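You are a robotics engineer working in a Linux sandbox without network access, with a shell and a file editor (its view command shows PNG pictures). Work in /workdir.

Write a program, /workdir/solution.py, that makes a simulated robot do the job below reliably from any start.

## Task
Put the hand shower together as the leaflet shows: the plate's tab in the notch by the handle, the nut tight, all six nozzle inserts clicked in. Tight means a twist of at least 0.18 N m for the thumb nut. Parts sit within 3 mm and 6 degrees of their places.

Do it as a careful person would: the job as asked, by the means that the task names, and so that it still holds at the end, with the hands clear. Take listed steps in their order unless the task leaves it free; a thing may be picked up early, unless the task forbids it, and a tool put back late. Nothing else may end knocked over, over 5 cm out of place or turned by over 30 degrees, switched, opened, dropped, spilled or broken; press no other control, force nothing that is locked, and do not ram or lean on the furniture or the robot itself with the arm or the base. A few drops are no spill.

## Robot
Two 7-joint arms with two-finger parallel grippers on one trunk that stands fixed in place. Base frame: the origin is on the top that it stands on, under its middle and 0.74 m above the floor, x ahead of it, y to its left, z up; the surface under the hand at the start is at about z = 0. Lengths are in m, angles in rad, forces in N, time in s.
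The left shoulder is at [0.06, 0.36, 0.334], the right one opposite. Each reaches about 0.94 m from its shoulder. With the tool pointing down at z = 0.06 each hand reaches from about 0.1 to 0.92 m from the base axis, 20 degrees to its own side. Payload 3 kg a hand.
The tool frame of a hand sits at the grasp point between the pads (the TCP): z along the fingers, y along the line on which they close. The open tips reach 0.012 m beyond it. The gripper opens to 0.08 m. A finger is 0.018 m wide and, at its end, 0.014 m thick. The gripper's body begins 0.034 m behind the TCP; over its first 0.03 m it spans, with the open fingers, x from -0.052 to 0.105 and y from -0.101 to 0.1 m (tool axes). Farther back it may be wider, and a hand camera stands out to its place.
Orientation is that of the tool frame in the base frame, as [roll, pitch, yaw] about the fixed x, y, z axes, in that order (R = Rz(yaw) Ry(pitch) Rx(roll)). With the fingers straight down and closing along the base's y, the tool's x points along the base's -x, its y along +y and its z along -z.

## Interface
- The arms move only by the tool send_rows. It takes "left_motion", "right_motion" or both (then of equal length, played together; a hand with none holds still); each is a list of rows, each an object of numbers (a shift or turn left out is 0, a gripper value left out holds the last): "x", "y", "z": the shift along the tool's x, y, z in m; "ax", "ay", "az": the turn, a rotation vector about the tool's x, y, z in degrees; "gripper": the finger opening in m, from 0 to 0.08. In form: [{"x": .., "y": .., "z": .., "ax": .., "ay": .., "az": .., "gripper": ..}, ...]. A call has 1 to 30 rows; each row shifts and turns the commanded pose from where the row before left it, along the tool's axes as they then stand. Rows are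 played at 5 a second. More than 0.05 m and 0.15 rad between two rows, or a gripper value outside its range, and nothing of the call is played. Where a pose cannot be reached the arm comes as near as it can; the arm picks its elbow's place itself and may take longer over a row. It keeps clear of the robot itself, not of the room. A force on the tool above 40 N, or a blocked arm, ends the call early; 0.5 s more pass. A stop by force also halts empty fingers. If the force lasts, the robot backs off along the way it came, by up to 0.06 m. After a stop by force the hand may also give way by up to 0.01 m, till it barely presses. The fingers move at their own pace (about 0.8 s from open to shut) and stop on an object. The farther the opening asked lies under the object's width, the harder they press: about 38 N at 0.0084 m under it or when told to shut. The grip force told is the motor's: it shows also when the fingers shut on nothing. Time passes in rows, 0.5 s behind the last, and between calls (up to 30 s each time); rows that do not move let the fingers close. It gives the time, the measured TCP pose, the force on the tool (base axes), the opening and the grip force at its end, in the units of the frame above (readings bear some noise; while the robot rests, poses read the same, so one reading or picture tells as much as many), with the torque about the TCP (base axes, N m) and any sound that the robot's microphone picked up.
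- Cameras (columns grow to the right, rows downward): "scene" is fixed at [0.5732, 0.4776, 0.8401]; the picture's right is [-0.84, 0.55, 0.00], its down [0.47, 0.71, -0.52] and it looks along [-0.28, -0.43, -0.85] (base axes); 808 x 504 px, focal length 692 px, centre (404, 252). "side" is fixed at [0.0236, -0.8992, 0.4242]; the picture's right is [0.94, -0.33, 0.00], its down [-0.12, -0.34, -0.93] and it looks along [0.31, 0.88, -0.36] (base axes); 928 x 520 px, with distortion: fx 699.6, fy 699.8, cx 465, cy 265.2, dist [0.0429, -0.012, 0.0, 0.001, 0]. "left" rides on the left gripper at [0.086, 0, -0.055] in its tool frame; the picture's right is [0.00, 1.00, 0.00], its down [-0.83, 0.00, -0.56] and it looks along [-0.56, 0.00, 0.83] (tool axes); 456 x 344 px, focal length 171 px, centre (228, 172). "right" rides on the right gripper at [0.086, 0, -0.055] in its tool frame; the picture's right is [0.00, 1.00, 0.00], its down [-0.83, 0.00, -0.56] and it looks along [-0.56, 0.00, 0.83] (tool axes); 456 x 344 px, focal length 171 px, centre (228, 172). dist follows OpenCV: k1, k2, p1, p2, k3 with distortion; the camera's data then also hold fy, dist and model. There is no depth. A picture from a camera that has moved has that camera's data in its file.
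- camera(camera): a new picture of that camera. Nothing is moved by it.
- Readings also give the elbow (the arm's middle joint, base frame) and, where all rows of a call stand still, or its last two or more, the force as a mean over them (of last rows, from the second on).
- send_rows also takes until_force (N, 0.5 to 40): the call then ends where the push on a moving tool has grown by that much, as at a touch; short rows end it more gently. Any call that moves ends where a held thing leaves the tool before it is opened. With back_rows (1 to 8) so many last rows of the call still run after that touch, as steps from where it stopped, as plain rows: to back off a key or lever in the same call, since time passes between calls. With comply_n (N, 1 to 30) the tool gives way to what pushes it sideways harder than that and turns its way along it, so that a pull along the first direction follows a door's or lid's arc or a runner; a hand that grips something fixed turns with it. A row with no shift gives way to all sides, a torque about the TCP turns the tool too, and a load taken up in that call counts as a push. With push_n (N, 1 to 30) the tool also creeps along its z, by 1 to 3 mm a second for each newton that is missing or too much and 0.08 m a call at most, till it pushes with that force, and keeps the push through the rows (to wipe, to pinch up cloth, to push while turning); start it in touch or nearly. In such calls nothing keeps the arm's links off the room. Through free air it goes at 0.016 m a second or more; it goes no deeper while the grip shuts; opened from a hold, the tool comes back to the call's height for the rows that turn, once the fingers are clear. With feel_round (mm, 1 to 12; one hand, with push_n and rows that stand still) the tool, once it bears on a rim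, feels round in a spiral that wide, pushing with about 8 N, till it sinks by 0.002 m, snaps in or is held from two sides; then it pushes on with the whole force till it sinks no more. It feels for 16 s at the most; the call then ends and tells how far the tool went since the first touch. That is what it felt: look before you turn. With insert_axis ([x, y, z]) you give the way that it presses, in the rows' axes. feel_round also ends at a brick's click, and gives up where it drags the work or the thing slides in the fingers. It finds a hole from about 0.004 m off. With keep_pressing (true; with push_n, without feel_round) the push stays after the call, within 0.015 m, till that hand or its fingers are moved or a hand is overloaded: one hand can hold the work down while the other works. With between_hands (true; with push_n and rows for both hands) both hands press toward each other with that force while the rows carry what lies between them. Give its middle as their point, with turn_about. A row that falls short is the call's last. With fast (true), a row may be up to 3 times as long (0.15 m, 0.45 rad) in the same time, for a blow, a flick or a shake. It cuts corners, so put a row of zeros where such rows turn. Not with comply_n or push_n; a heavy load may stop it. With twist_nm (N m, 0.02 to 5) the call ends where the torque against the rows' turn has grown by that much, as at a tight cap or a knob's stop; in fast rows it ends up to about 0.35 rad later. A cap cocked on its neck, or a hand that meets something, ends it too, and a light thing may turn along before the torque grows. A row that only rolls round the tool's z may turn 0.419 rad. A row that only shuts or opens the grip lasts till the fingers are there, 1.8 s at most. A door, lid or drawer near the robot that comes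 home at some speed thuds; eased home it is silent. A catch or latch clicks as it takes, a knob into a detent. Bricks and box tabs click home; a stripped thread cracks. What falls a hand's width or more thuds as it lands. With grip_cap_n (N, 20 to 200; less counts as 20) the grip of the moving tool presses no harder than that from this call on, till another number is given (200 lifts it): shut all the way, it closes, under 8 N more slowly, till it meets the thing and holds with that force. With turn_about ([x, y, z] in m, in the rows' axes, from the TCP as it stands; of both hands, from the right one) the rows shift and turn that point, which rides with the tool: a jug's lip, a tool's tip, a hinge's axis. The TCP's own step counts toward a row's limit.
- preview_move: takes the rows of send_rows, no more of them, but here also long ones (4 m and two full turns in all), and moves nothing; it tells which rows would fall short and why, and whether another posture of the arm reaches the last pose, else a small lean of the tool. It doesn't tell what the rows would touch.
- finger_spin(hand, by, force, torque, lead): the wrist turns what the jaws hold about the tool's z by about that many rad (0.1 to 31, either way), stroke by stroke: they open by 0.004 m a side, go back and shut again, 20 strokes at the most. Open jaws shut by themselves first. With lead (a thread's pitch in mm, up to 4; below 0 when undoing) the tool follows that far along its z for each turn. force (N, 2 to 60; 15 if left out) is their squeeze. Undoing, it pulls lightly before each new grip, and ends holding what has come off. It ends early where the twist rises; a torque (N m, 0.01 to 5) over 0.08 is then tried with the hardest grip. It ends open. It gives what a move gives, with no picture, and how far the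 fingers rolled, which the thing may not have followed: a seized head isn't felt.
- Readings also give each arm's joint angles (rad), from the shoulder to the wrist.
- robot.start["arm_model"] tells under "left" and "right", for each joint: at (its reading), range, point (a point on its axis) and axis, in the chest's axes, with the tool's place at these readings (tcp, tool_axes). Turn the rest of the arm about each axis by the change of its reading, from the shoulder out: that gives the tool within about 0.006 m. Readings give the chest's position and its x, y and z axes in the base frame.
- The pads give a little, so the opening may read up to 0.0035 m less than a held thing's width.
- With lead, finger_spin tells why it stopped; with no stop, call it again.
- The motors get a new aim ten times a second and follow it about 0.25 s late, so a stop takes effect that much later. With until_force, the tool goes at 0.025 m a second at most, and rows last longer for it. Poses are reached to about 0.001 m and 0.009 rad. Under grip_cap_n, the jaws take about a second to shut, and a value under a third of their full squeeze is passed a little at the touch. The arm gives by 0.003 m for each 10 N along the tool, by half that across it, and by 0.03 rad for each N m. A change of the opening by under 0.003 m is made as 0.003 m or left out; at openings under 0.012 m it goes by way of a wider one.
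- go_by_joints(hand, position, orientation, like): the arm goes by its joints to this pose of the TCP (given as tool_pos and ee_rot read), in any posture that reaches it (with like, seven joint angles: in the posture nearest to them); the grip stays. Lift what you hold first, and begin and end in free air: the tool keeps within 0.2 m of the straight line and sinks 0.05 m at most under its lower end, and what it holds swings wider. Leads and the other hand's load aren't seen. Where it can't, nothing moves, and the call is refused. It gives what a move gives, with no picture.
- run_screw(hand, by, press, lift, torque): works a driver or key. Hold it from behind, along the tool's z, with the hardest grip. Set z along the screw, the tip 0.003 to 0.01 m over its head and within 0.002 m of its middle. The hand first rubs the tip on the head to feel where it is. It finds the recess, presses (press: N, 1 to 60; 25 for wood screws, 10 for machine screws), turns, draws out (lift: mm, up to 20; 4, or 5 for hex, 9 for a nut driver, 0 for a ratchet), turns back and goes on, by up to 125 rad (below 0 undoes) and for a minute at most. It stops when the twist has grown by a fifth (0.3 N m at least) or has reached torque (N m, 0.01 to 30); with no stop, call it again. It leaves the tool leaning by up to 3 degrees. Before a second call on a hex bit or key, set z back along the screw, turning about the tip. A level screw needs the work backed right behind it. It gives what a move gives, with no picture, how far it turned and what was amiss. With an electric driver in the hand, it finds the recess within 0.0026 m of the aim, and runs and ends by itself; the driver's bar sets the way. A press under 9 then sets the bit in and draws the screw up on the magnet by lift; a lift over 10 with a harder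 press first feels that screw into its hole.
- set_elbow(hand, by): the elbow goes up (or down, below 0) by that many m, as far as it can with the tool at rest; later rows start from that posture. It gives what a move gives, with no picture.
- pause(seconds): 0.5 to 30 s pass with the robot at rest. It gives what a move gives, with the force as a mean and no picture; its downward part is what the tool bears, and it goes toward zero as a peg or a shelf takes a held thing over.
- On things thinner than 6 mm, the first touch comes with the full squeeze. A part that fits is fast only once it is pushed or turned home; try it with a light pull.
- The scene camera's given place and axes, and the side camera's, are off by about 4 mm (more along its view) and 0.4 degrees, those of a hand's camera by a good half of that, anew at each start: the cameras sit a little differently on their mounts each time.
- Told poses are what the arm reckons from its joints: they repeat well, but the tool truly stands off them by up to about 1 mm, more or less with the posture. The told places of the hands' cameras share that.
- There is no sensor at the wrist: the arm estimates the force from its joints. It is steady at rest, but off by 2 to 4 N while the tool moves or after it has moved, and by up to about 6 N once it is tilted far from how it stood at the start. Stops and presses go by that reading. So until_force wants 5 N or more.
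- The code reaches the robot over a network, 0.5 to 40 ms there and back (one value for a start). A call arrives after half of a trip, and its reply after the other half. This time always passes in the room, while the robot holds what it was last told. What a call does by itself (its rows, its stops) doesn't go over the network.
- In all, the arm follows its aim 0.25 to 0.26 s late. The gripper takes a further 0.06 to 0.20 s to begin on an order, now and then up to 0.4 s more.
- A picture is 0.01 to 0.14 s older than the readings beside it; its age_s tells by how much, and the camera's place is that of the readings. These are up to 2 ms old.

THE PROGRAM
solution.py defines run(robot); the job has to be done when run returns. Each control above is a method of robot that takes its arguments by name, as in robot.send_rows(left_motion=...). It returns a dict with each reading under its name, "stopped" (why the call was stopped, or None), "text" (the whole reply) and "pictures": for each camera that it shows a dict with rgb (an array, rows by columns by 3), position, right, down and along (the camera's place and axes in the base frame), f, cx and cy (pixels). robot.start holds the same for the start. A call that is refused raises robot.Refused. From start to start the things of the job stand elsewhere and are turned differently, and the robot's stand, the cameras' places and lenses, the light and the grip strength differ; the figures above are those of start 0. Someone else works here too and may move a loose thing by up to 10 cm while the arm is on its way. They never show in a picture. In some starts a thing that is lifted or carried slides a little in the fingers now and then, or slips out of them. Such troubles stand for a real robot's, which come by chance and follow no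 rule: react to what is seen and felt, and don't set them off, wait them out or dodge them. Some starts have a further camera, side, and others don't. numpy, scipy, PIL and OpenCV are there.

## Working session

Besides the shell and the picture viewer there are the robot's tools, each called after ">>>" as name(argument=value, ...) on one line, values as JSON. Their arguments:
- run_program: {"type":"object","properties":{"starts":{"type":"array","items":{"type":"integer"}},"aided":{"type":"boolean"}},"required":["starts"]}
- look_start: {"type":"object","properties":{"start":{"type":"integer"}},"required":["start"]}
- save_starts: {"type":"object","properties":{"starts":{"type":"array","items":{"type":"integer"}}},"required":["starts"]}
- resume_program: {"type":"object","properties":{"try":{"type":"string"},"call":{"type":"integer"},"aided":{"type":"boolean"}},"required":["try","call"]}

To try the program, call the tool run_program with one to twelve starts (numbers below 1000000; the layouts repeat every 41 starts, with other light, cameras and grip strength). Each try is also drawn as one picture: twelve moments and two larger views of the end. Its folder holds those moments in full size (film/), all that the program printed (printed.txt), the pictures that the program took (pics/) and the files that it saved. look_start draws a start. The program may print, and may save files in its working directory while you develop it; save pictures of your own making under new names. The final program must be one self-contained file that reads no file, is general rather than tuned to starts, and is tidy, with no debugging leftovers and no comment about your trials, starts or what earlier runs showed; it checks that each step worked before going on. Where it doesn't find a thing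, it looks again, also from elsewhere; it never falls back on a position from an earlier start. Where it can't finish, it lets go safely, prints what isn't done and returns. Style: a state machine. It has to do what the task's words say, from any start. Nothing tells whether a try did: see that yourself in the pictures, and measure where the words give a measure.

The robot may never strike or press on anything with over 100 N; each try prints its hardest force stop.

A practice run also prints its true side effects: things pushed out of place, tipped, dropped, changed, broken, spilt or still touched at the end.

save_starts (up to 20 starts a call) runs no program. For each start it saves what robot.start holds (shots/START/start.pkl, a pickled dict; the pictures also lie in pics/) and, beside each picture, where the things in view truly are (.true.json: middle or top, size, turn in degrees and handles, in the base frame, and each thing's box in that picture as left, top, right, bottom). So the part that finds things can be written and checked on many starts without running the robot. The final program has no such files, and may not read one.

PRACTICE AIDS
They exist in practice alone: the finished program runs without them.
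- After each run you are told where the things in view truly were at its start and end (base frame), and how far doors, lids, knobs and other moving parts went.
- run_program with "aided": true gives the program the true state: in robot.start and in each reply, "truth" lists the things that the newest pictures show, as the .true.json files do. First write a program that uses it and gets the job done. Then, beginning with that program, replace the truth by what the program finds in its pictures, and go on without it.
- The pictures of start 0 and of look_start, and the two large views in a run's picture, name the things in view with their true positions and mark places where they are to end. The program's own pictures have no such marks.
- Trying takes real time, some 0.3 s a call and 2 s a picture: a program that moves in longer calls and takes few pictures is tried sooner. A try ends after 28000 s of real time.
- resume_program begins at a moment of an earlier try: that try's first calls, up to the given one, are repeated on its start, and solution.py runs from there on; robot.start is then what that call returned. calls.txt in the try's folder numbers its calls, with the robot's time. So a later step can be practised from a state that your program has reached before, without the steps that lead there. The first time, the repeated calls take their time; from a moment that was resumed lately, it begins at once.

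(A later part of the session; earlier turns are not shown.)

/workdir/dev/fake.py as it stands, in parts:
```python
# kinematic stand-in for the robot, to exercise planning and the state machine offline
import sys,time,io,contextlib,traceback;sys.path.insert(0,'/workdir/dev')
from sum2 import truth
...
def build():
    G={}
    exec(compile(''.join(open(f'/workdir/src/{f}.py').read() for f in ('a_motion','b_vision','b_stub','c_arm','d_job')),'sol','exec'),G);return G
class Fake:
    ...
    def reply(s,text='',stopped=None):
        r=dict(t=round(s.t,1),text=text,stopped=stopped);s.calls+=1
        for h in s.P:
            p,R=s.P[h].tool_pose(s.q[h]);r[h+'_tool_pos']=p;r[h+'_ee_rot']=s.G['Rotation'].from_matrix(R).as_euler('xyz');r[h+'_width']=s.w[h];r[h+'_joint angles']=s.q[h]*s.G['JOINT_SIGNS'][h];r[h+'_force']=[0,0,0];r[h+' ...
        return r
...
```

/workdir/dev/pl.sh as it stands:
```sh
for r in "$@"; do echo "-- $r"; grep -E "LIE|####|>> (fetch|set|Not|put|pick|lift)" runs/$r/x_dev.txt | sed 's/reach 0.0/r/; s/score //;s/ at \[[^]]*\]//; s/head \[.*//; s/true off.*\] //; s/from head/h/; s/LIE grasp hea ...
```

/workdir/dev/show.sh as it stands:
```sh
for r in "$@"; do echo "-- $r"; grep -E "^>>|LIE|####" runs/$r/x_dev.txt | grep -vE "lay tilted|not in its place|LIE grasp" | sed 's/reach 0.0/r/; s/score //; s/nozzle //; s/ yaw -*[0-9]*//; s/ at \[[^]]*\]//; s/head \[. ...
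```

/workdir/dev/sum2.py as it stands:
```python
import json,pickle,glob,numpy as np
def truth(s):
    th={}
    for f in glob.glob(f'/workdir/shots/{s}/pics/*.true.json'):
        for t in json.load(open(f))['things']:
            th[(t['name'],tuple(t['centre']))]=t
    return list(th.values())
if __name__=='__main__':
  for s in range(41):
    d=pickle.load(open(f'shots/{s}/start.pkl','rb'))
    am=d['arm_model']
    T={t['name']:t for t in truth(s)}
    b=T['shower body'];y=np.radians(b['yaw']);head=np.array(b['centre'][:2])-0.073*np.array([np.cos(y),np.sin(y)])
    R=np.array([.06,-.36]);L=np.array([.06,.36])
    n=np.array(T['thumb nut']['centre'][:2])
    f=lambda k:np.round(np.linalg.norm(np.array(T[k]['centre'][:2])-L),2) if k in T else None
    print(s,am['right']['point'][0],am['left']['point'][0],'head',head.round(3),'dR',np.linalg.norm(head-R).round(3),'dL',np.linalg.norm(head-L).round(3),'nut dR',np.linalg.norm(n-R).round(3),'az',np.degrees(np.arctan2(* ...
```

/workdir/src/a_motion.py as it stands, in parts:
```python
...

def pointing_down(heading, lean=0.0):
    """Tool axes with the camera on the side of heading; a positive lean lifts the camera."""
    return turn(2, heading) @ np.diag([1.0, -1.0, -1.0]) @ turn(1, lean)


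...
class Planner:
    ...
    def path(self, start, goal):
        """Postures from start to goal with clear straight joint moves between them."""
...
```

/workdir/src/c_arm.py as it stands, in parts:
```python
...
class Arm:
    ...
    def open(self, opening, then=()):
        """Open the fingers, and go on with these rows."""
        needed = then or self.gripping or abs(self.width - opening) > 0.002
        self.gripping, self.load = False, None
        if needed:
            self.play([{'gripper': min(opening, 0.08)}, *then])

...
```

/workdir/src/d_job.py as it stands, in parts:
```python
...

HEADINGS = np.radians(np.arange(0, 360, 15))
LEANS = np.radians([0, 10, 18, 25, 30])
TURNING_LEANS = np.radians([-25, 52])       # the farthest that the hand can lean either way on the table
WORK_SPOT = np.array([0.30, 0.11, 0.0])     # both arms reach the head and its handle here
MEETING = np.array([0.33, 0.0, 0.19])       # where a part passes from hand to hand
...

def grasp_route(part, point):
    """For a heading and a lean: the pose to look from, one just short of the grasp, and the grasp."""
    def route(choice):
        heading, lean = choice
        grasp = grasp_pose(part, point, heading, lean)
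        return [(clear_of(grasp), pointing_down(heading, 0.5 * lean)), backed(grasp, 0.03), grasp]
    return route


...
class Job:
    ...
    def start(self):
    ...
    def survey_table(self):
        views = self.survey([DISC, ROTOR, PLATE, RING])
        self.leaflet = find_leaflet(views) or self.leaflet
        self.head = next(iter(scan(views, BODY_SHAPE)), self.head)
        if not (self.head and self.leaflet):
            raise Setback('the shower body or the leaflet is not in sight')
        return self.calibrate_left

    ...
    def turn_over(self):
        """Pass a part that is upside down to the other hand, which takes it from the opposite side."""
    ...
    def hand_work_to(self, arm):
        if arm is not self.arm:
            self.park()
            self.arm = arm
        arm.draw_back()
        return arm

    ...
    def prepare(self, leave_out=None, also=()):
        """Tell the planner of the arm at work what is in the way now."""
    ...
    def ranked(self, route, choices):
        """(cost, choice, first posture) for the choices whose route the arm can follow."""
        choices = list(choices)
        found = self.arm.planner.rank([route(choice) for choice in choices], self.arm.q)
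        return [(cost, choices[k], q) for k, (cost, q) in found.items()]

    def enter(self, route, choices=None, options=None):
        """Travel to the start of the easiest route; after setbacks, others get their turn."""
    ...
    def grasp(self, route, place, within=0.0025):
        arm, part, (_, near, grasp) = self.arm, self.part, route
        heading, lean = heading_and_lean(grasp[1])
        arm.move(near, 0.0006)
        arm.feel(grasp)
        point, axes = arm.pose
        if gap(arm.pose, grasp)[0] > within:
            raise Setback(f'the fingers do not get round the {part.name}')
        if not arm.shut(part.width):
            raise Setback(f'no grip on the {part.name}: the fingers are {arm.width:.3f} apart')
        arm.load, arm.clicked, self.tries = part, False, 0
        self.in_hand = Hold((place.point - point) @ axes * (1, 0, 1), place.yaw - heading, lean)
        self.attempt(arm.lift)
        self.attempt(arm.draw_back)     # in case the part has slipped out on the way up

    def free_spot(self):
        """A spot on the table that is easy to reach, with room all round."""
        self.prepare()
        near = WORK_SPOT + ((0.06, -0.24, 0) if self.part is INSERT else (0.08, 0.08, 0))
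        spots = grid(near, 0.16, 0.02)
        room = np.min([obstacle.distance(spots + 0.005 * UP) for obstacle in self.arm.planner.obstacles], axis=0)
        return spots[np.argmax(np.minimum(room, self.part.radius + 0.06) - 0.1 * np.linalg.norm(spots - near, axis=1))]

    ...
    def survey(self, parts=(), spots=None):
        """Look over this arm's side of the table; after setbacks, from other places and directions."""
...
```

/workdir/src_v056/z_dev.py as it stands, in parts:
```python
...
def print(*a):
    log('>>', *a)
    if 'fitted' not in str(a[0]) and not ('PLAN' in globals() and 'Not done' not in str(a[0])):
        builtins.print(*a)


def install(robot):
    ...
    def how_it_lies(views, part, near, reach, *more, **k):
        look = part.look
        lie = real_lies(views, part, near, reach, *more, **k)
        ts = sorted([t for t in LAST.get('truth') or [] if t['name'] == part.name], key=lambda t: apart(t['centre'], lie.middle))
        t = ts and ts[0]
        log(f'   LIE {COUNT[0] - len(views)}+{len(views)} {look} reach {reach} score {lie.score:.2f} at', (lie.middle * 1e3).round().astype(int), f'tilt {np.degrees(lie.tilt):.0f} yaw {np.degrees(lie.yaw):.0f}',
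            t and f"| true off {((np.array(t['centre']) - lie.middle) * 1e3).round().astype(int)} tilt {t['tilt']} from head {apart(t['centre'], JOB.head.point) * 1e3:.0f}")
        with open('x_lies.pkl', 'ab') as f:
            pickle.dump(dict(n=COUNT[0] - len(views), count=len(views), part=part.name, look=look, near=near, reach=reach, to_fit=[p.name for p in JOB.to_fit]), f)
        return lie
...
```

```bash
cd /workdir; cat > dev/lean.py <<'EOF'
import sys, io, contextlib; sys.path.insert(0,'/workdir/dev')
import numpy as np
from itertools import product
from fake import Fake
def build(src):
    G={}
    exec(compile(''.join(open(f'/workdir/{src}/{f}.py').read() for f in ('a_motion','b_vision','b_stub','c_arm','d_job')),'sol','exec'),G);return G
G = build(sys.argv[1])
out = []
for n in range(0, 41):
    r = Fake(G, n); job = G['Job'](r)
    with contextlib.redirect_stdout(io.StringIO()):
        job.start(); job.survey_table()
        row = []
        for part, arm in (('ROTOR', job.left), ('NUT', job.right), ('INSERT', job.right)):
            job.hand_work_to(arm)
            if part == 'NUT':
                job.to_fit = job.to_fit[4:]
                job.places = {p: [] for p in job.places}
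                job.head = G['Place'](G['WORK_SPOT'], -np.pi/2)
                job.survey([G['INSERT']])
            if part == 'INSERT': job.to_fit = job.to_fit[1:]
            r.w[arm.hand] = 0.02; arm.readings.update(r.reply())
            spot = job.free_spot()
            for lean in np.radians([52, -25]):
                row.append(len(job.ranked(G['grasp_route'](None, spot), product(np.radians([75,90,105,255,270,285]), [lean]))))
    out.append(row)
out = np.array(out)
print(sys.argv[1], 'layouts with none:', (out == 0).sum(0), 'mean', out.mean(0).round(1))
EOF
(OMP_NUM_THREADS=1 python3 dev/lean.py src & OMP_NUM_THREADS=1 python3 dev/lean.py src_v056; wait)
```

```text
src_v056 layouts with none: [ 0  0 41  0  3  0] mean [5.1 5.8 0.  3.  2.4 5.7]
src layouts with none: [ 0  0 41  0  3  0] mean [5.1 5.8 0.  3.  2.4 5.7]
```

```bash
cd /workdir; cat > src/t_plan.py <<'EOF'


PLAN, SEED, STOP = {'nozzle insert': 'wwnwhw'}, 11, False
EOF
bash dev/mk.sh dev "t_plan.py t_stress.py"
```

```text
(no output)
```

>>> run_program(starts=[146,120,154,149,17,31], aided=true)

```text
start 146: the program ran to its end; ended at 1433 s after 996 calls; force stops 0; side effects: none; picture: runs/058_start146/film.png
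truly, at the start (base frame, m): shower body middle [0.258, -0.279, 0.028], turned -102.0 degrees; flow disc middle [0.405, -0.136, 0.005], turned -112.0 degrees; rotor middle [0.226, 0.035, 0.006], turned -96.0 degrees; face plate middle [0.396, 0.045, 0.01], turned -83.0 degrees; spray ring middle [0.181, 0.103, 0.004], turned -54.0 degrees; nozzle insert middle [0.399, -0.375, 0.015], turned -90.0 degrees; nozzle insert middle [0.399, -0.43, 0.015], turned -90.0 degrees; nozzle insert middle [0.399, -0.485, 0.015], turned -90.0 degrees; nozzle insert middle [0.451, -0.375, 0.015], turned -90.0 degrees; nozzle insert middle [0.451, -0.43, 0.015], turned -90.0 degrees; nozzle insert middle [0.451, -0.485, 0.015], turned -90.0 degrees; thumb nut middle [0.281, -0.516, 0.006], turned -111.0 degrees; leaflet middle [0.613, -0.199, 0.133], turned -94.0 degrees
truly, at the end (base frame, m): shower body middle [0.296, 0.036, 0.028], turned -98.0 degrees; flow disc middle [0.306, 0.109, 0.017], turned -123.0 degrees; rotor middle [0.306, 0.109, 0.027], turned -106.0 degrees; face plate middle [0.306, 0.106, 0.04], turned -99.0 degrees; spray ring middle [0.307, 0.109, 0.044], turned 129.0 degrees; nozzle insert middle [0.344, 0.103, 0.041], turned -137.0 degrees; nozzle insert middle [0.32, 0.074, 0.041], turned -2.0 degrees; nozzle insert middle [0.293, 0.145, 0.041], turned -47.0 degrees; nozzle insert middle [0.33, 0.139, 0.041], turned 88.0 degrees; nozzle insert middle [0.283, 0.079, 0.041], turned -120.0 degrees; nozzle insert middle [0.269, 0.115, 0.041], turned -63.0 degrees; thumb nut middle [0.306, 0.109, 0.055], turned 177.0 degrees

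start 120: the program ran to its end; ended at 1461 s after 1029 calls; force stops 0; side effects: none; picture: runs/058_start120/film.png
truly, at the start (base frame, m): shower body middle [0.223, -0.29, 0.028], turned -81.0 degrees; flow disc middle [0.166, -0.012, 0.005], turned -80.0 degrees; rotor middle [0.081, 0.048, 0.006], turned -101.0 degrees; face plate middle [0.347, 0.044, 0.01], turned -66.0 degrees; spray ring middle [0.231, 0.095, 0.004], turned -107.0 degrees; nozzle insert middle [0.349, -0.375, 0.015], turned -90.0 degrees; nozzle insert middle [0.349, -0.43, 0.015], turned -90.0 degrees; nozzle insert middle [0.349, -0.485, 0.015], turned -90.0 degrees; nozzle insert middle [0.401, -0.375, 0.015], turned -90.0 degrees; nozzle insert middle [0.401, -0.43, 0.015], turned -90.0 degrees; nozzle insert middle [0.401, -0.485, 0.015], turned -90.0 degrees; thumb nut middle [0.202, -0.495, 0.006], turned -82.0 degrees; leaflet middle [0.545, -0.073, 0.133], turned -93.0 degrees
truly, at the end (base frame, m): shower body middle [0.285, 0.044, 0.028], turned -104.0 degrees; face plate middle [0.301, 0.111, 0.04], turned -103.0 degrees; spray ring middle [0.302, 0.115, 0.044], turned -78.0 degrees; nozzle insert middle [0.339, 0.106, 0.041], turned -180.0 degrees; nozzle insert middle [0.313, 0.078, 0.041], turned 74.0 degrees; nozzle insert middle [0.291, 0.151, 0.041], turned 12.0 degrees; nozzle insert middle [0.328, 0.142, 0.041], turned 7.0 degrees; nozzle insert middle [0.276, 0.087, 0.041], turned 167.0 degrees; nozzle insert middle [0.265, 0.123, 0.041], turned -21.0 degrees; thumb nut middle [0.302, 0.114, 0.055], turned 103.0 degrees

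start 154: the program ran to its end; ended at 1231 s after 869 calls; force stops 0; side effects: none; picture: runs/058_start154/film.png
truly, at the start (base frame, m): shower body middle [0.207, -0.247, 0.028], turned -90.0 degrees; flow disc middle [0.148, -0.025, 0.005], turned -104.0 degrees; rotor middle [0.232, 0.023, 0.006], turned -83.0 degrees; face plate middle [0.334, -0.001, 0.01], turned -82.0 degrees; spray ring middle [0.333, 0.142, 0.004], turned -118.0 degrees; nozzle insert middle [0.349, -0.375, 0.015], turned -90.0 degrees; nozzle insert middle [0.349, -0.43, 0.015], turned -90.0 degrees; nozzle insert middle [0.349, -0.485, 0.015], turned -90.0 degrees; nozzle insert middle [0.401, -0.375, 0.015], turned -90.0 degrees; nozzle insert middle [0.401, -0.43, 0.015], turned -90.0 degrees; nozzle insert middle [0.401, -0.485, 0.015], turned -90.0 degrees; thumb nut middle [0.13, -0.454, 0.006], turned -122.0 degrees; leaflet middle [0.568, -0.159, 0.133], turned -90.0 degrees
truly, at the end (base frame, m): shower body middle [0.28, 0.045, 0.028], turned -110.0 degrees; flow disc middle [0.305, 0.114, 0.017], turned -140.0 degrees; rotor middle [0.305, 0.114, 0.027], turned -106.0 degrees; face plate middle [0.304, 0.111, 0.04], turned -110.0 degrees; spray ring middle [0.305, 0.114, 0.044], turned 179.0 degrees; nozzle insert middle [0.311, 0.077, 0.041], turned 156.0 degrees; nozzle insert middle [0.334, 0.138, 0.041], turned -5.0 degrees; nozzle insert middle [0.269, 0.127, 0.041], turned -11.0 degrees; nozzle insert middle [0.341, 0.101, 0.041], turned 60.0 degrees; nozzle insert middle [0.298, 0.152, 0.041], turned -148.0 degrees; nozzle insert middle [0.276, 0.09, 0.041], turned -83.0 degrees; thumb nut middle [0.305, 0.114, 0.055], turned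 152.0 degrees

start 149: the program ran to its end; ended at 1305 s after 926 calls; force stops 0; side effects: none; picture: runs/058_start149/film.png
truly, at the start (base frame, m): shower body middle [0.223, -0.307, 0.028], turned -88.0 degrees; flow disc middle [0.177, -0.118, 0.005], turned -105.0 degrees; rotor middle [0.185, 0.05, 0.006], turned -53.0 degrees; face plate middle [0.393, -0.088, 0.01], turned -34.0 degrees; spray ring middle [0.215, 0.118, 0.004], turned -115.0 degrees; nozzle insert middle [0.349, -0.425, 0.015], turned -90.0 degrees; nozzle insert middle [0.349, -0.48, 0.015], turned -90.0 degrees; nozzle insert middle [0.349, -0.535, 0.015], turned -90.0 degrees; nozzle insert middle [0.401, -0.425, 0.015], turned -90.0 degrees; nozzle insert middle [0.401, -0.48, 0.015], turned -90.0 degrees; nozzle insert middle [0.401, -0.535, 0.015], turned -90.0 degrees; thumb nut middle [0.125, -0.463, 0.006], turned -75.0 degrees; leaflet middle [0.613, -0.099, 0.133], turned -89.0 degrees
truly, at the end (base frame, m): shower body middle [0.288, 0.036, 0.028], turned -103.0 degrees; face plate middle [0.305, 0.104, 0.04], turned -104.0 degrees; spray ring middle [0.306, 0.108, 0.044], turned 123.0 degrees; nozzle insert middle [0.316, 0.071, 0.041], turned -161.0 degrees; nozzle insert middle [0.269, 0.117, 0.041], turned -35.0 degrees; nozzle insert middle [0.332, 0.135, 0.041], turned -63.0 degrees; nozzle insert middle [0.343, 0.099, 0.041], turned -2.0 degrees; nozzle insert middle [0.279, 0.08, 0.041], turned 47.0 degrees; nozzle insert middle [0.295, 0.144, 0.041], turned -18.0 degrees; thumb nut middle [0.305, 0.107, 0.055], turned 143.0 degrees

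start 17: the program ran to its end; ended at 2001 s after 1391 calls; force stops 0; side effects: none; picture: runs/058_start17/film.png
truly, at the start (base frame, m): shower body middle [0.252, -0.285, 0.028], turned -85.0 degrees; flow disc middle [0.236, -0.053, 0.005], turned -116.0 degrees; rotor middle [0.169, -0.038, 0.006], turned -81.0 degrees; face plate middle [0.367, -0.008, 0.01], turned -72.0 degrees; spray ring middle [0.168, 0.08, 0.004], turned -91.0 degrees; nozzle insert middle [0.349, -0.425, 0.015], turned -90.0 degrees; nozzle insert middle [0.349, -0.48, 0.015], turned -90.0 degrees; nozzle insert middle [0.349, -0.535, 0.015], turned -90.0 degrees; nozzle insert middle [0.401, -0.425, 0.015], turned -90.0 degrees; nozzle insert middle [0.401, -0.48, 0.015], turned -90.0 degrees; nozzle insert middle [0.401, -0.535, 0.015], turned -90.0 degrees; thumb nut middle [0.165, -0.564, 0.006], turned -126.0 degrees; leaflet middle [0.579, -0.187, 0.133], turned -88.0 degrees
truly, at the end (base frame, m): shower body middle [0.281, 0.045, 0.028], turned -104.0 degrees; flow disc middle [0.299, 0.115, 0.017], turned -121.0 degrees; rotor middle [0.299, 0.116, 0.027], turned -70.0 degrees; face plate middle [0.298, 0.112, 0.04], turned -104.0 degrees; spray ring middle [0.299, 0.115, 0.044], turned 117.0 degrees; nozzle insert middle [0.273, 0.089, 0.041], turned -11.0 degrees; nozzle insert middle [0.263, 0.125, 0.041], turned 72.0 degrees; nozzle insert middle [0.336, 0.106, 0.041], turned 50.0 degrees; nozzle insert middle [0.31, 0.079, 0.041], turned -38.0 degrees; nozzle insert middle [0.289, 0.152, 0.041], turned 179.0 degrees; nozzle insert middle [0.326, 0.143, 0.041], turned -38.0 degrees; thumb nut middle [0.299, 0.115, 0.055], turned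 176.0 degrees

start 31: the program ran to its end; ended at 1053 s after 763 calls; force stops 0; side effects: none; picture: runs/058_start31/film.png
truly, at the start (base frame, m): shower body middle [0.207, -0.247, 0.028], turned -90.0 degrees; flow disc middle [0.148, -0.025, 0.005], turned -104.0 degrees; rotor middle [0.232, 0.023, 0.006], turned -83.0 degrees; face plate middle [0.334, -0.001, 0.01], turned -82.0 degrees; spray ring middle [0.333, 0.142, 0.004], turned -118.0 degrees; nozzle insert middle [0.349, -0.375, 0.015], turned -90.0 degrees; nozzle insert middle [0.349, -0.43, 0.015], turned -90.0 degrees; nozzle insert middle [0.349, -0.485, 0.015], turned -90.0 degrees; nozzle insert middle [0.401, -0.375, 0.015], turned -90.0 degrees; nozzle insert middle [0.401, -0.43, 0.015], turned -90.0 degrees; nozzle insert middle [0.401, -0.485, 0.015], turned -90.0 degrees; thumb nut middle [0.13, -0.454, 0.006], turned -122.0 degrees; leaflet middle [0.568, -0.159, 0.133], turned -90.0 degrees
truly, at the end (base frame, m): shower body middle [0.283, 0.039, 0.028], turned -104.0 degrees; flow disc middle [0.301, 0.109, 0.017], turned -88.0 degrees; rotor middle [0.301, 0.109, 0.027], turned -97.0 degrees; face plate middle [0.3, 0.107, 0.04], turned -104.0 degrees; spray ring middle [0.301, 0.111, 0.044], turned -162.0 degrees; nozzle insert middle [0.312, 0.073, 0.041], turned -58.0 degrees; nozzle insert middle [0.275, 0.083, 0.041], turned -147.0 degrees; nozzle insert middle [0.291, 0.147, 0.041], turned 92.0 degrees; nozzle insert middle [0.338, 0.101, 0.041], turned -55.0 degrees; nozzle insert middle [0.328, 0.137, 0.041], turned -150.0 degrees; nozzle insert middle [0.264, 0.119, 0.041], turned 93.0 degrees; thumb nut middle [0.301, 0.109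, 0.055], turned -101.0 degrees
```

```bash
cd /workdir; grep -c "leant" runs/058_*/x_dev.txt; grep -h "close" runs/058_*/x_dev.txt | awk '{print $2,$3,$4}' | sort | uniq -c; cat > src/t_plan.py <<'EOF'


PLAN, SEED, STOP = {'flow disc': 'w', 'rotor': 'wn', 'face plate': 'n', 'spray ring': 'w', 'thumb nut': 'nh', 'nozzle insert': 'nn'}, 23, True
EOF
bash dev/mk.sh dev "t_plan.py t_stress.py"
```

```text
runs/058_start120/x_dev.txt:0
runs/058_start146/x_dev.txt:0
runs/058_start149/x_dev.txt:0
runs/058_start154/x_dev.txt:0
runs/058_start17/x_dev.txt:0
runs/058_start31/x_dev.txt:0
     10 left send_rows 6
      8 right go_by_joints 7
      3 right go_by_joints 8
     11 right send_rows 8
```

>>> run_program(starts=[5,12,22,27,35,39], aided=true)

```text
start 5: the program ran to its end; ended at 1181 s after 848 calls; force stops 0; side effects: hs nozzle3 is still touched; picture: runs/059_start5/film.png
truly, at the start (base frame, m): shower body middle [0.233, -0.307, 0.028], turned -85.0 degrees; flow disc middle [0.258, -0.046, 0.005], turned -105.0 degrees; rotor middle [0.113, 0.033, 0.006], turned -76.0 degrees; face plate middle [0.402, 0.017, 0.01], turned -86.0 degrees; spray ring middle [0.221, 0.071, 0.004], turned -105.0 degrees; nozzle insert middle [0.349, -0.375, 0.015], turned -90.0 degrees; nozzle insert middle [0.349, -0.43, 0.015], turned -90.0 degrees; nozzle insert middle [0.349, -0.485, 0.015], turned -90.0 degrees; nozzle insert middle [0.401, -0.375, 0.015], turned -90.0 degrees; nozzle insert middle [0.401, -0.43, 0.015], turned -90.0 degrees; nozzle insert middle [0.401, -0.485, 0.015], turned -90.0 degrees; thumb nut middle [0.122, -0.49, 0.006], turned -108.0 degrees; leaflet middle [0.586, -0.193, 0.133], turned -91.0 degrees
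truly, at the end (base frame, m): shower body middle [0.286, 0.037, 0.028], turned -101.0 degrees; flow disc middle [0.3, 0.108, 0.017], turned -68.0 degrees; rotor middle [0.3, 0.108, 0.027], turned -59.0 degrees; face plate middle [0.3, 0.105, 0.04], turned -102.0 degrees; spray ring middle [0.301, 0.109, 0.044], turned -107.0 degrees; nozzle insert middle [0.312, 0.072, 0.041], turned -85.0 degrees; nozzle insert middle [0.349, -0.43, 0.015], turned -90.0 degrees; nozzle insert middle [0.349, -0.485, 0.015], turned -90.0 degrees; nozzle insert middle [0.36, -0.122, 0.077], turned 57.0 degrees; nozzle insert middle [0.401, -0.43, 0.015], turned -90.0 degrees; nozzle insert middle [0.401, -0.485, 0.015], turned -90.0 degrees; thumb nut middle [0.3, 0.108, 0.055], turned 153.0 degrees; leaflet middle [0.586, -0.193, 0.133], turned -91.0 degrees

start 12: the program ran to its end; ended at 1146 s after 844 calls; force stops 0; side effects: none; picture: runs/059_start12/film.png
truly, at the start (base frame, m): shower body middle [0.216, -0.274, 0.028], turned -89.0 degrees; flow disc middle [0.164, -0.09, 0.005], turned -59.0 degrees; rotor middle [0.325, 0.055, 0.006], turned -91.0 degrees; face plate middle [0.372, -0.092, 0.01], turned -43.0 degrees; spray ring middle [0.294, 0.129, 0.004], turned -117.0 degrees; nozzle insert middle [0.349, -0.425, 0.015], turned -90.0 degrees; nozzle insert middle [0.349, -0.48, 0.015], turned -90.0 degrees; nozzle insert middle [0.349, -0.535, 0.015], turned -90.0 degrees; nozzle insert middle [0.401, -0.425, 0.015], turned -90.0 degrees; nozzle insert middle [0.401, -0.48, 0.015], turned -90.0 degrees; nozzle insert middle [0.401, -0.535, 0.015], turned -90.0 degrees; thumb nut middle [0.155, -0.455, 0.006], turned -53.0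 degrees; leaflet middle [0.597, -0.292, 0.133], turned -94.0 degrees
truly, at the end (base frame, m): 
Not done: thumb nut, nozzle insert, nozzle insert, nozzle insert, nozzle insert, nozzle insert, nozzle insert

start 22: the program ran to its end; ended at 1219 s after 868 calls; force stops 0; side effects: hs nozzle1 is still touched; picture: runs/059_start22/film.png
truly, at the start (base frame, m): shower body middle [0.19, -0.191, 0.028], turned -96.0 degrees; flow disc middle [0.161, 0.045, 0.005], turned -130.0 degrees; rotor middle [0.173, 0.146, 0.006], turned -91.0 degrees; face plate middle [0.35, -0.003, 0.01], turned -71.0 degrees; spray ring middle [0.296, 0.161, 0.004], turned -75.0 degrees; nozzle insert middle [0.349, -0.325, 0.015], turned -90.0 degrees; nozzle insert middle [0.349, -0.38, 0.015], turned -90.0 degrees; nozzle insert middle [0.349, -0.435, 0.015], turned -90.0 degrees; nozzle insert middle [0.401, -0.325, 0.015], turned -90.0 degrees; nozzle insert middle [0.401, -0.38, 0.015], turned -90.0 degrees; nozzle insert middle [0.401, -0.435, 0.015], turned -90.0 degrees; thumb nut middle [0.186, -0.366, 0.006], turned -73.0 degrees; leaflet middle [0.571, -0.022, 0.133], turned -82.0 degrees
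truly, at the end (base frame, m): shower body middle [0.273, 0.042, 0.028], turned -113.0 degrees; face plate middle [0.3, 0.106, 0.04], turned -114.0 degrees; spray ring middle [0.302, 0.11, 0.044], turned -91.0 degrees; nozzle insert middle [0.349, -0.325, 0.015], turned -90.0 degrees; nozzle insert middle [0.298, -0.377, 0.078], turned -96.0 degrees; nozzle insert middle [0.349, -0.435, 0.015], turned -90.0 degrees; nozzle insert middle [0.401, -0.325, 0.015], turned -90.0 degrees; nozzle insert middle [0.306, 0.072, 0.041], turned -128.0 degrees; nozzle insert middle [0.607, -0.441, 0.01], turned -95.0 degrees; thumb nut middle [0.302, 0.109, 0.055], turned 10.0 degrees; leaflet middle [0.571, -0.022, 0.133], turned -82.0 degrees

start 27: the program ran to its end; ended at 2581 s after 1708 calls; force stops 1, the hardest at 40 N; side effects: hs nut on the floor; picture: runs/059_start27/film.png
truly, at the start (base frame, m): shower body middle [0.208, -0.148, 0.028], turned -66.0 degrees; flow disc middle [0.25, 0.041, 0.005], turned -85.0 degrees; rotor middle [0.234, 0.231, 0.006], turned -74.0 degrees; face plate middle [0.339, 0.154, 0.01], turned -85.0 degrees; spray ring middle [0.266, 0.309, 0.004], turned -93.0 degrees; nozzle insert middle [0.349, -0.225, 0.015], turned -90.0 degrees; nozzle insert middle [0.349, -0.28, 0.015], turned -90.0 degrees; nozzle insert middle [0.349, -0.335, 0.015], turned -90.0 degrees; nozzle insert middle [0.401, -0.225, 0.015], turned -90.0 degrees; nozzle insert middle [0.401, -0.28, 0.015], turned -90.0 degrees; nozzle insert middle [0.401, -0.335, 0.015], turned -90.0 degrees; thumb nut middle [0.255, -0.341, 0.006], turned -76.0 degrees; leaflet middle [0.58, 0.049, 0.133], turned -85.0 degrees
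truly, at the end (base frame, m): shower body middle [0.292, 0.109, 0.028], turned -123.0 degrees; flow disc middle [0.333, 0.17, 0.017], turned 53.0 degrees; rotor middle [0.332, 0.17, 0.027], turned 56.0 degrees; face plate middle [0.33, 0.168, 0.04], turned -123.0 degrees; spray ring middle [0.332, 0.171, 0.044], turned -122.0 degrees; nozzle insert middle [0.349, -0.225, 0.015], turned -90.0 degrees; nozzle insert middle [0.349, -0.28, 0.015], turned -90.0 degrees; nozzle insert middle [0.348, -0.336, 0.015], turned -101.0 degrees; nozzle insert middle [0.401, -0.225, 0.015], turned -90.0 degrees; nozzle insert middle [0.401, -0.28, 0.015], turned -90.0 degrees; nozzle insert middle [0.4, -0.336, 0.015], turned -88.0 degrees; thumb nut middle [0.645, 0.781, -0.734], turned -12.0 degrees
Not done: thumb nut, nozzle insert, nozzle insert, nozzle insert, nozzle insert, nozzle insert, nozzle insert

start 35: the program ran to its end; ended at 1109 s after 803 calls; force stops 0; side effects: hs nozzle3 is still touched; picture: runs/059_start35/film.png
truly, at the start (base frame, m): shower body middle [0.24, -0.282, 0.028], turned -80.0 degrees; flow disc middle [0.09, -0.178, 0.005], turned -110.0 degrees; rotor middle [0.181, -0.019, 0.006], turned -53.0 degrees; face plate middle [0.352, -0.028, 0.01], turned -92.0 degrees; spray ring middle [0.223, 0.154, 0.004], turned -53.0 degrees; nozzle insert middle [0.349, -0.425, 0.015], turned -90.0 degrees; nozzle insert middle [0.349, -0.48, 0.015], turned -90.0 degrees; nozzle insert middle [0.349, -0.535, 0.015], turned -90.0 degrees; nozzle insert middle [0.401, -0.425, 0.015], turned -90.0 degrees; nozzle insert middle [0.401, -0.48, 0.015], turned -90.0 degrees; nozzle insert middle [0.401, -0.535, 0.015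], turned -90.0 degrees; thumb nut middle [0.153, -0.499, 0.006], turned -57.0 degrees; leaflet middle [0.565, -0.233, 0.133], turned -86.0 degrees
truly, at the end (base frame, m): shower body middle [0.29, 0.039, 0.028], turned -98.0 degrees; flow disc middle [0.3, 0.111, 0.017], turned -101.0 degrees; rotor middle [0.3, 0.111, 0.027], turned -41.0 degrees; face plate middle [0.3, 0.108, 0.04], turned -98.0 degrees; spray ring middle [0.301, 0.111, 0.044], turned -164.0 degrees; nozzle insert middle [0.315, 0.076, 0.041], turned -173.0 degrees; nozzle insert middle [0.349, -0.48, 0.015], turned -90.0 degrees; nozzle insert middle [0.349, -0.535, 0.015], turned -90.0 degrees; nozzle insert middle [0.404, -0.382, 0.078], turned -79.0 degrees; nozzle insert middle [0.401, -0.48, 0.015], turned -90.0 degrees; nozzle insert middle [0.401, -0.535, 0.015], turned -90.0 degrees; thumb nut middle [0.3, 0.112, 0.055], turned 7.0 degrees; leaflet middle [0.565, -0.233, 0.133], turned -86.0 degrees

start 39: the program ran to its end; ended at 2150 s after 1436 calls; force stops 0; side effects: hs nozzle3 is still touched; picture: runs/059_start39/film.png
truly, at the start (base frame, m): shower body middle [0.231, -0.274, 0.028], turned -98.0 degrees; flow disc middle [0.163, -0.075, 0.005], turned -103.0 degrees; rotor middle [0.092, 0.046, 0.006], turned -58.0 degrees; face plate middle [0.347, -0.018, 0.01], turned -65.0 degrees; spray ring middle [0.199, 0.073, 0.004], turned -99.0 degrees; nozzle insert middle [0.349, -0.375, 0.015], turned -90.0 degrees; nozzle insert middle [0.349, -0.43, 0.015], turned -90.0 degrees; nozzle insert middle [0.349, -0.485, 0.015], turned -90.0 degrees; nozzle insert middle [0.401, -0.375, 0.015], turned -90.0 degrees; nozzle insert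 middle [0.401, -0.43, 0.015], turned -90.0 degrees; nozzle insert middle [0.401, -0.485, 0.015], turned -90.0 degrees; thumb nut middle [0.166, -0.458, 0.006], turned -76.0 degrees; leaflet middle [0.583, -0.095, 0.133], turned -80.0 degrees
truly, at the end (base frame, m): shower body middle [0.293, 0.04, 0.028], turned -101.0 degrees; flow disc middle [0.307, 0.112, 0.017], turned -104.0 degrees; rotor middle [0.307, 0.112, 0.027], turned -30.0 degrees; face plate middle [0.307, 0.109, 0.04], turned -102.0 degrees; spray ring middle [0.307, 0.112, 0.044], turned -132.0 degrees; nozzle insert middle [0.319, 0.076, 0.041], turned -61.0 degrees; nozzle insert middle [0.348, -0.43, 0.015], turned -92.0 degrees; nozzle insert middle [0.349, -0.485, 0.015], turned -90.0 degrees; nozzle insert middle [0.362, -0.123, 0.078], turned 175.0 degrees; nozzle insert middle [0.401, -0.43, 0.015], turned -90.0 degrees; nozzle insert middle [0.401, -0.485, 0.015], turned -87.0 degrees; thumb nut middle [0.308, 0.112, 0.055], turned 124.0 degrees; leaflet middle [0.591, -0.105, 0.133], turned -80.0 degrees
```

```bash
cd /workdir; for r in 059_start12 059_start27; do echo "-- $r"; grep -E "^>>|LIE|####" runs/$r/x_dev.txt | sed -n '/drop . of thumb nut/,$p' | grep -vE "not in its place" | sed 's/reach 0.0/r/; s/score //; s/nozzle //; s/ yaw -*[0-9]*//; s/from head/h/; s/the fingers are//; s/  */ /g' | cut -c1-150 | uniq | head -42; done
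```

```text
-- 059_start12
#### drop n of thumb nut at [0.379 0.176 0.109] head [0.296 0.111 0. ]
 LIE 154+4 thing r3 0.88 at [401 159 5] tilt 0 | true off [0 0 1] tilt 0 h 113
#### drop h of thumb nut at [0.274 0.034 0.108] head [0.297 0.112 0. ]
 LIE 166+4 thing r3 0.89 at [265 30 7] tilt 0 | true off [ 0 1 -1] tilt 180 h 88
>> lift_out: the thumb nut is no longer there
>> turn_over: the right arm finds no way there
>> the right arm finds no way there
>> Not done: thumb nut, insert, nozzle insert, nozzle insert, nozzle insert, nozzle insert, nozzle insert
-- 059_start27
#### drop n of thumb nut at [0.378 0.249 0.106] head [0.337 0.187 0. ]
 LIE 125+4 thing r75 0.70 at [372 149 47] tilt 90 | true off [ 273 632 -781] tilt 180 h 670
 LIE 125+4 thing r6 0.75 at [321 212 50] tilt 30 | true off [ 324 569 -784] tilt 180 h 670
 LIE 129+4 thing r3 0.73 at [ 349 -335 20] tilt 0 | true off [ 296 1116 -754] tilt 180 h 670
 LIE 133+4 thing r3 0.72 at [ 401 -335 20] tilt 0 | true off [ 244 1116 -754] tilt 180 h 670
 LIE grasp heading 30 lean 0 off [ 0. 0. -8.] radial -89
>> fetch_stray: no grip on the thumb nut: 0.018 apart
 LIE 143+4 thing r75 0.70 at [383 166 47] tilt 88 | true off [ 262 615 -781] tilt 180 h 670
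 LIE 143+4 thing r6 0.73 at [353 208 52] tilt 30 | true off [ 292 573 -786] tilt 180 h 670
 LIE 149+4 thing r3 0.73 at [ 349 -336 21] tilt 0 | true off [ 296 1117 -755] tilt 180 h 670
 LIE 153+4 thing r3 0.72 at [ 402 -336 20] tilt 0 | true off [ 243 1117 -754] tilt 180 h 670
 LIE grasp heading -15 lean 0 off [ 0. 0. -8.] radial -89
>> fetch_stray: no grip on the thumb nut: 0.017 apart
 LIE 162+4 thing r75 0.72 at [384 167 47] tilt 90 | true off [ 261 614 -781] tilt 180 h 670
 LIE 162+4 thing r6 0.73 at [301 127 43] tilt 30 | true off [ 344 654 -777] tilt 180 h 670
 LIE 166+3 thing r3 0.69 at [-10 54 18] tilt 90 | true off [ 655 727 -752] tilt 180 h 670
 LIE 169+4 thing r3 0.73 at [ 348 -335 21] tilt 0 | true off [ 297 1116 -755] tilt 180 h 670
 LIE 173+4 thing r3 0.72 at [ 401 -336 20] tilt 0 | true off [ 244 1117 -754] tilt 180 h 670
 LIE grasp heading 120 lean 0 off [ 0. 0. -8.] radial -89
>> fetch_stray: no grip on the thumb nut: 0.017 apart
 LIE 182+4 thing r75 0.71 at [290 204 47] tilt 90 | true off [ 355 577 -781] tilt 180 h 670
 LIE 182+4 thing r6 0.76 at [352 208 52] tilt 30 | true off [ 293 573 -786] tilt 180 h 670
 LIE 186+4 thing r3 0.61 at [ 357 -767 17] tilt 90 | true off [ 288 1548 -751] tilt 180 h 670
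 LIE 190+4 thing r3 0.63 at [ 420 -759 18] tilt 90 | true off [ 225 1540 -752] tilt 180 h 670
 LIE 194+4 thing r3 0.62 at [ 440 -768 18] tilt 90 | true off [ 205 1549 -752] tilt 180 h 670
 LIE grasp heading -23 lean 0 off [ 0. 0. -4.] radial 159
>> fetch_stray: no grip on the thumb nut: 0.000 apart
 LIE 204+4 thing r75 0.71 at [380 154 46] tilt 90 | true off [ 265 627 -780] tilt 180 h 685
 LIE 204+4 thing r6 0.72 at [350 195 49] tilt 17 | true off [ 295 586 -783] tilt 180 h 685
 LIE 208+4 thing r3 0.63 at [260 64 37] tilt 0 | true off [ 385 717 -771] tilt 180 h 685
 LIE 212+4 thing r3 0.73 at [ 349 -336 20] tilt 0 | true off [ 296 1117 -754] tilt 180 h 685
 LIE 216+4 thing r3 0.72 at [ 401 -335 20] tilt 0 | true off [ 244 1116 -754] tilt 180 h 685
 LIE grasp heading 90 lean 0 off [ 0. 0. -8.] radial -88
>> fetch_stray: no grip on the thumb nut: 0.017 apart
 LIE 225+4 thing r75 0.68 at [295 206 46] tilt 90 | true off [ 350 575 -780] tilt 180 h 686
 LIE 225+4 thing r6 0.74 at [347 192 51] tilt 30 | true off [ 298 589 -785] tilt 180 h 686
 LIE 229+4 thing r3 0.73 at [ 349 -337 20] tilt 0 | true off [ 296 1118 -754] tilt 180 h 686
 LIE 233+4 thing r3 0.73 at [ 401 -336 20] tilt 0 | true off [ 244 1117 -754] tilt 180 h 686
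 LIE grasp heading -15 lean 0 off [ 0. 0. -8.] radial -82
>> fetch_stray: no grip on the thumb nut: 0.018 apart
 LIE 242+4 thing r75 0.71 at [285 190 47] tilt 90 | true off [ 360 591 -781] tilt 180 h 685
 LIE 242+4 thing r6 0.77 at [352 193 50] tilt 30 | true off [ 293 588 -784] tilt 180 h 685
```

```bash
cd /workdir; grep -n -B14 -A8 "turn_over: the right" runs/059_start12/x_dev.txt | cut -c1-220 | head -50; cat > dev/hand.py <<'EOF'
import sys, io, contextlib; sys.path.insert(0,'/workdir/dev')
import numpy as np
from itertools import product
from fake import Fake
def build(src):
    G={}
    exec(compile(''.join(open(f'/workdir/{src}/{f}.py').read() for f in ('a_motion','b_vision','b_stub','c_arm','d_job')),'sol','exec'),G);return G
G = build(sys.argv[1])
res = {}
for n in range(0, 41):
  for hand in ('left', 'right'):
    r = Fake(G, n); job = G['Job'](r)
    with contextlib.redirect_stdout(io.StringIO()):
        job.start(); job.survey_table()
        job.to_fit = job.to_fit[4:]
        job.places = {p: [] for p in job.places}
        job.head = G['Place'](G['WORK_SPOT'], -np.pi/2)
        arm = job.hand_work_to(getattr(job, hand))
        job.prepare()
        job.enter(lambda h: [(np.array([0.27, 0.03, 0.09]), G['pointing_down'](h))], G['HEADINGS'])
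        r.w[hand] = 0.033; arm.readings.update(r.reply()); arm.load = G['NUT']; arm.gripping = True
        job.in_hand = G['Hold'](np.array([0,0,0.0143]), 0., 0.)
        try:
            job.turn_over(); o = 'ok'
        except G['Setback'] as e:
            o = str(e)
    res.setdefault((hand, o), []).append(n)
print(sys.argv[1], res)
EOF
(OMP_NUM_THREADS=1 python3 dev/hand.py src & OMP_NUM_THREADS=1 python3 dev/hand.py src_v056; wait)
```

```text
368-      look 173 ['looks_at', 'survey'] t=1077.7
369-      look 174 ['looks_at', 'survey'] t=1080.0
370-      look 175 ['looks_at', 'survey'] t=1082.0
371-== lift_out thumb nut t=1082.0 cpu=125 turns=0.00
372-      look 176 ['take', 'lift_out'] t=1090.8
373->> lift_out: the thumb nut is no longer there
374-== lift_out thumb nut t=1090.8 cpu=126 turns=0.00
375-      look 177 ['looks_at', 'survey'] t=1093.1
376-      look 178 ['looks_at', 'survey'] t=1095.5
377-      look 179 ['looks_at', 'survey'] t=1097.1
378-      look 180 ['looks_at', 'survey'] t=1099.6
379-      look 181 ['take', 'lift_out'] t=1105.2
380-      note right send_rows {'until_force': 10} 1110.5 [0.259  0.0289 0.0169] [1.7, -0.4, 3.8] w 0.0531 []
381-== turn_over thumb nut t=1115.2 cpu=129 turns=0.00
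382:>> turn_over: the right arm finds no way there
383-== turn_over thumb nut t=1119.3 cpu=129 turns=0.00
384:>> turn_over: the right arm finds no way there
385-== turn_over thumb nut t=1120.0 cpu=129 turns=0.00
386:>> turn_over: the right arm finds no way there
387-== turn_over thumb nut t=1120.7 cpu=129 turns=0.00
388:>> turn_over: the right arm finds no way there
389-== turn_over thumb nut t=1121.5 cpu=129 turns=0.00
390:>> turn_over: the right arm finds no way there
391-== turn_over thumb nut t=1122.2 cpu=129 turns=0.00
392:>> turn_over: the right arm finds no way there
393-== turn_over thumb nut t=1122.9 cpu=129 turns=0.00
394:>> turn_over: the right arm finds no way there
395-== turn_over thumb nut t=1123.7 cpu=129 turns=0.00
396:>> turn_over: the right arm finds no way there
397-== turn_over thumb nut t=1124.4 cpu=129 turns=0.00
398:>> turn_over: the right arm finds no way there
399-== turn_over thumb nut t=1125.1 cpu=129 turns=0.00
400:>> turn_over: the right arm finds no way there
401-== turn_over thumb nut t=1125.9 cpu=129 turns=0.00
402:>> turn_over: the right arm finds no way there
403-== turn_over thumb nut t=1126.6 cpu=129 turns=0.00
404:>> turn_over: the right arm finds no way there
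405-== turn_over thumb nut t=1127.3 cpu=129 turns=0.00
406:>> turn_over: the right arm finds no way there
407-== turn_over thumb nut t=1128.1 cpu=129 turns=0.00
408:>> turn_over: the right arm finds no way there
409-== give_up thumb nut t=1128.8 cpu=129 turns=0.00
410->> the right arm finds no way there
411-      note right send_rows {'until_force': 6} 1133.8 [0.2246 0.0196 0.0189] [2.1, 0.9, 3.2] w 0.0328 ["stopped in row 19 (right hand): the force on the tool changed by as much as was asked; the commanded pose now lie
412->> Not done: thumb nut, nozzle insert, nozzle insert, nozzle insert, nozzle insert, nozzle insert, nozzle insert
src_v056 {('left', 'the right hand does not get the thumb nut'): [0, 1, 2, 3, 4, 5, 6, 7, 8, 9, 10, 11, 12, 13, 14, 15, 16, 17, 18, 19, 20, 21, 22, 23, 24, 25, 26, 27, 28, 29, 30, 31, 32, 33, 34, 35, 36, 37, 38, 39, 40], ('right', 'the left hand does not get the thumb nut'): [0, 1, 2, 4, 5, 6, 7, 8, 9, 10, 11, 12, 13, 14, 15, 16, 17, 18, 19, 20, 21, 22, 23, 24, 25, 26, 27, 28, 29, 30, 31, 32, 33, 34, 35, 36, 37, 38, 39, 40], ('right', 'the left arm finds no way there'): [3]}
src {('left', 'the right hand does not get the thumb nut'): [0, 1, 2, 3, 4, 5, 6, 7, 8, 9, 10, 11, 12, 13, 14, 15, 16, 17, 18, 19, 20, 21, 22, 23, 24, 25, 26, 27, 28, 29, 30, 31, 32, 33, 34, 35, 36, 37, 38, 39, 40], ('right', 'the left hand does not get the thumb nut'): [0, 1, 2, 4, 5, 6, 7, 8, 9, 10, 11, 12, 13, 14, 15, 16, 17, 18, 19, 20, 21, 22, 23, 24, 25, 26, 27, 28, 29, 30, 31, 32, 33, 34, 35, 36, 37, 38, 39, 40], ('right', 'the left arm finds no way there'): [3]}
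```

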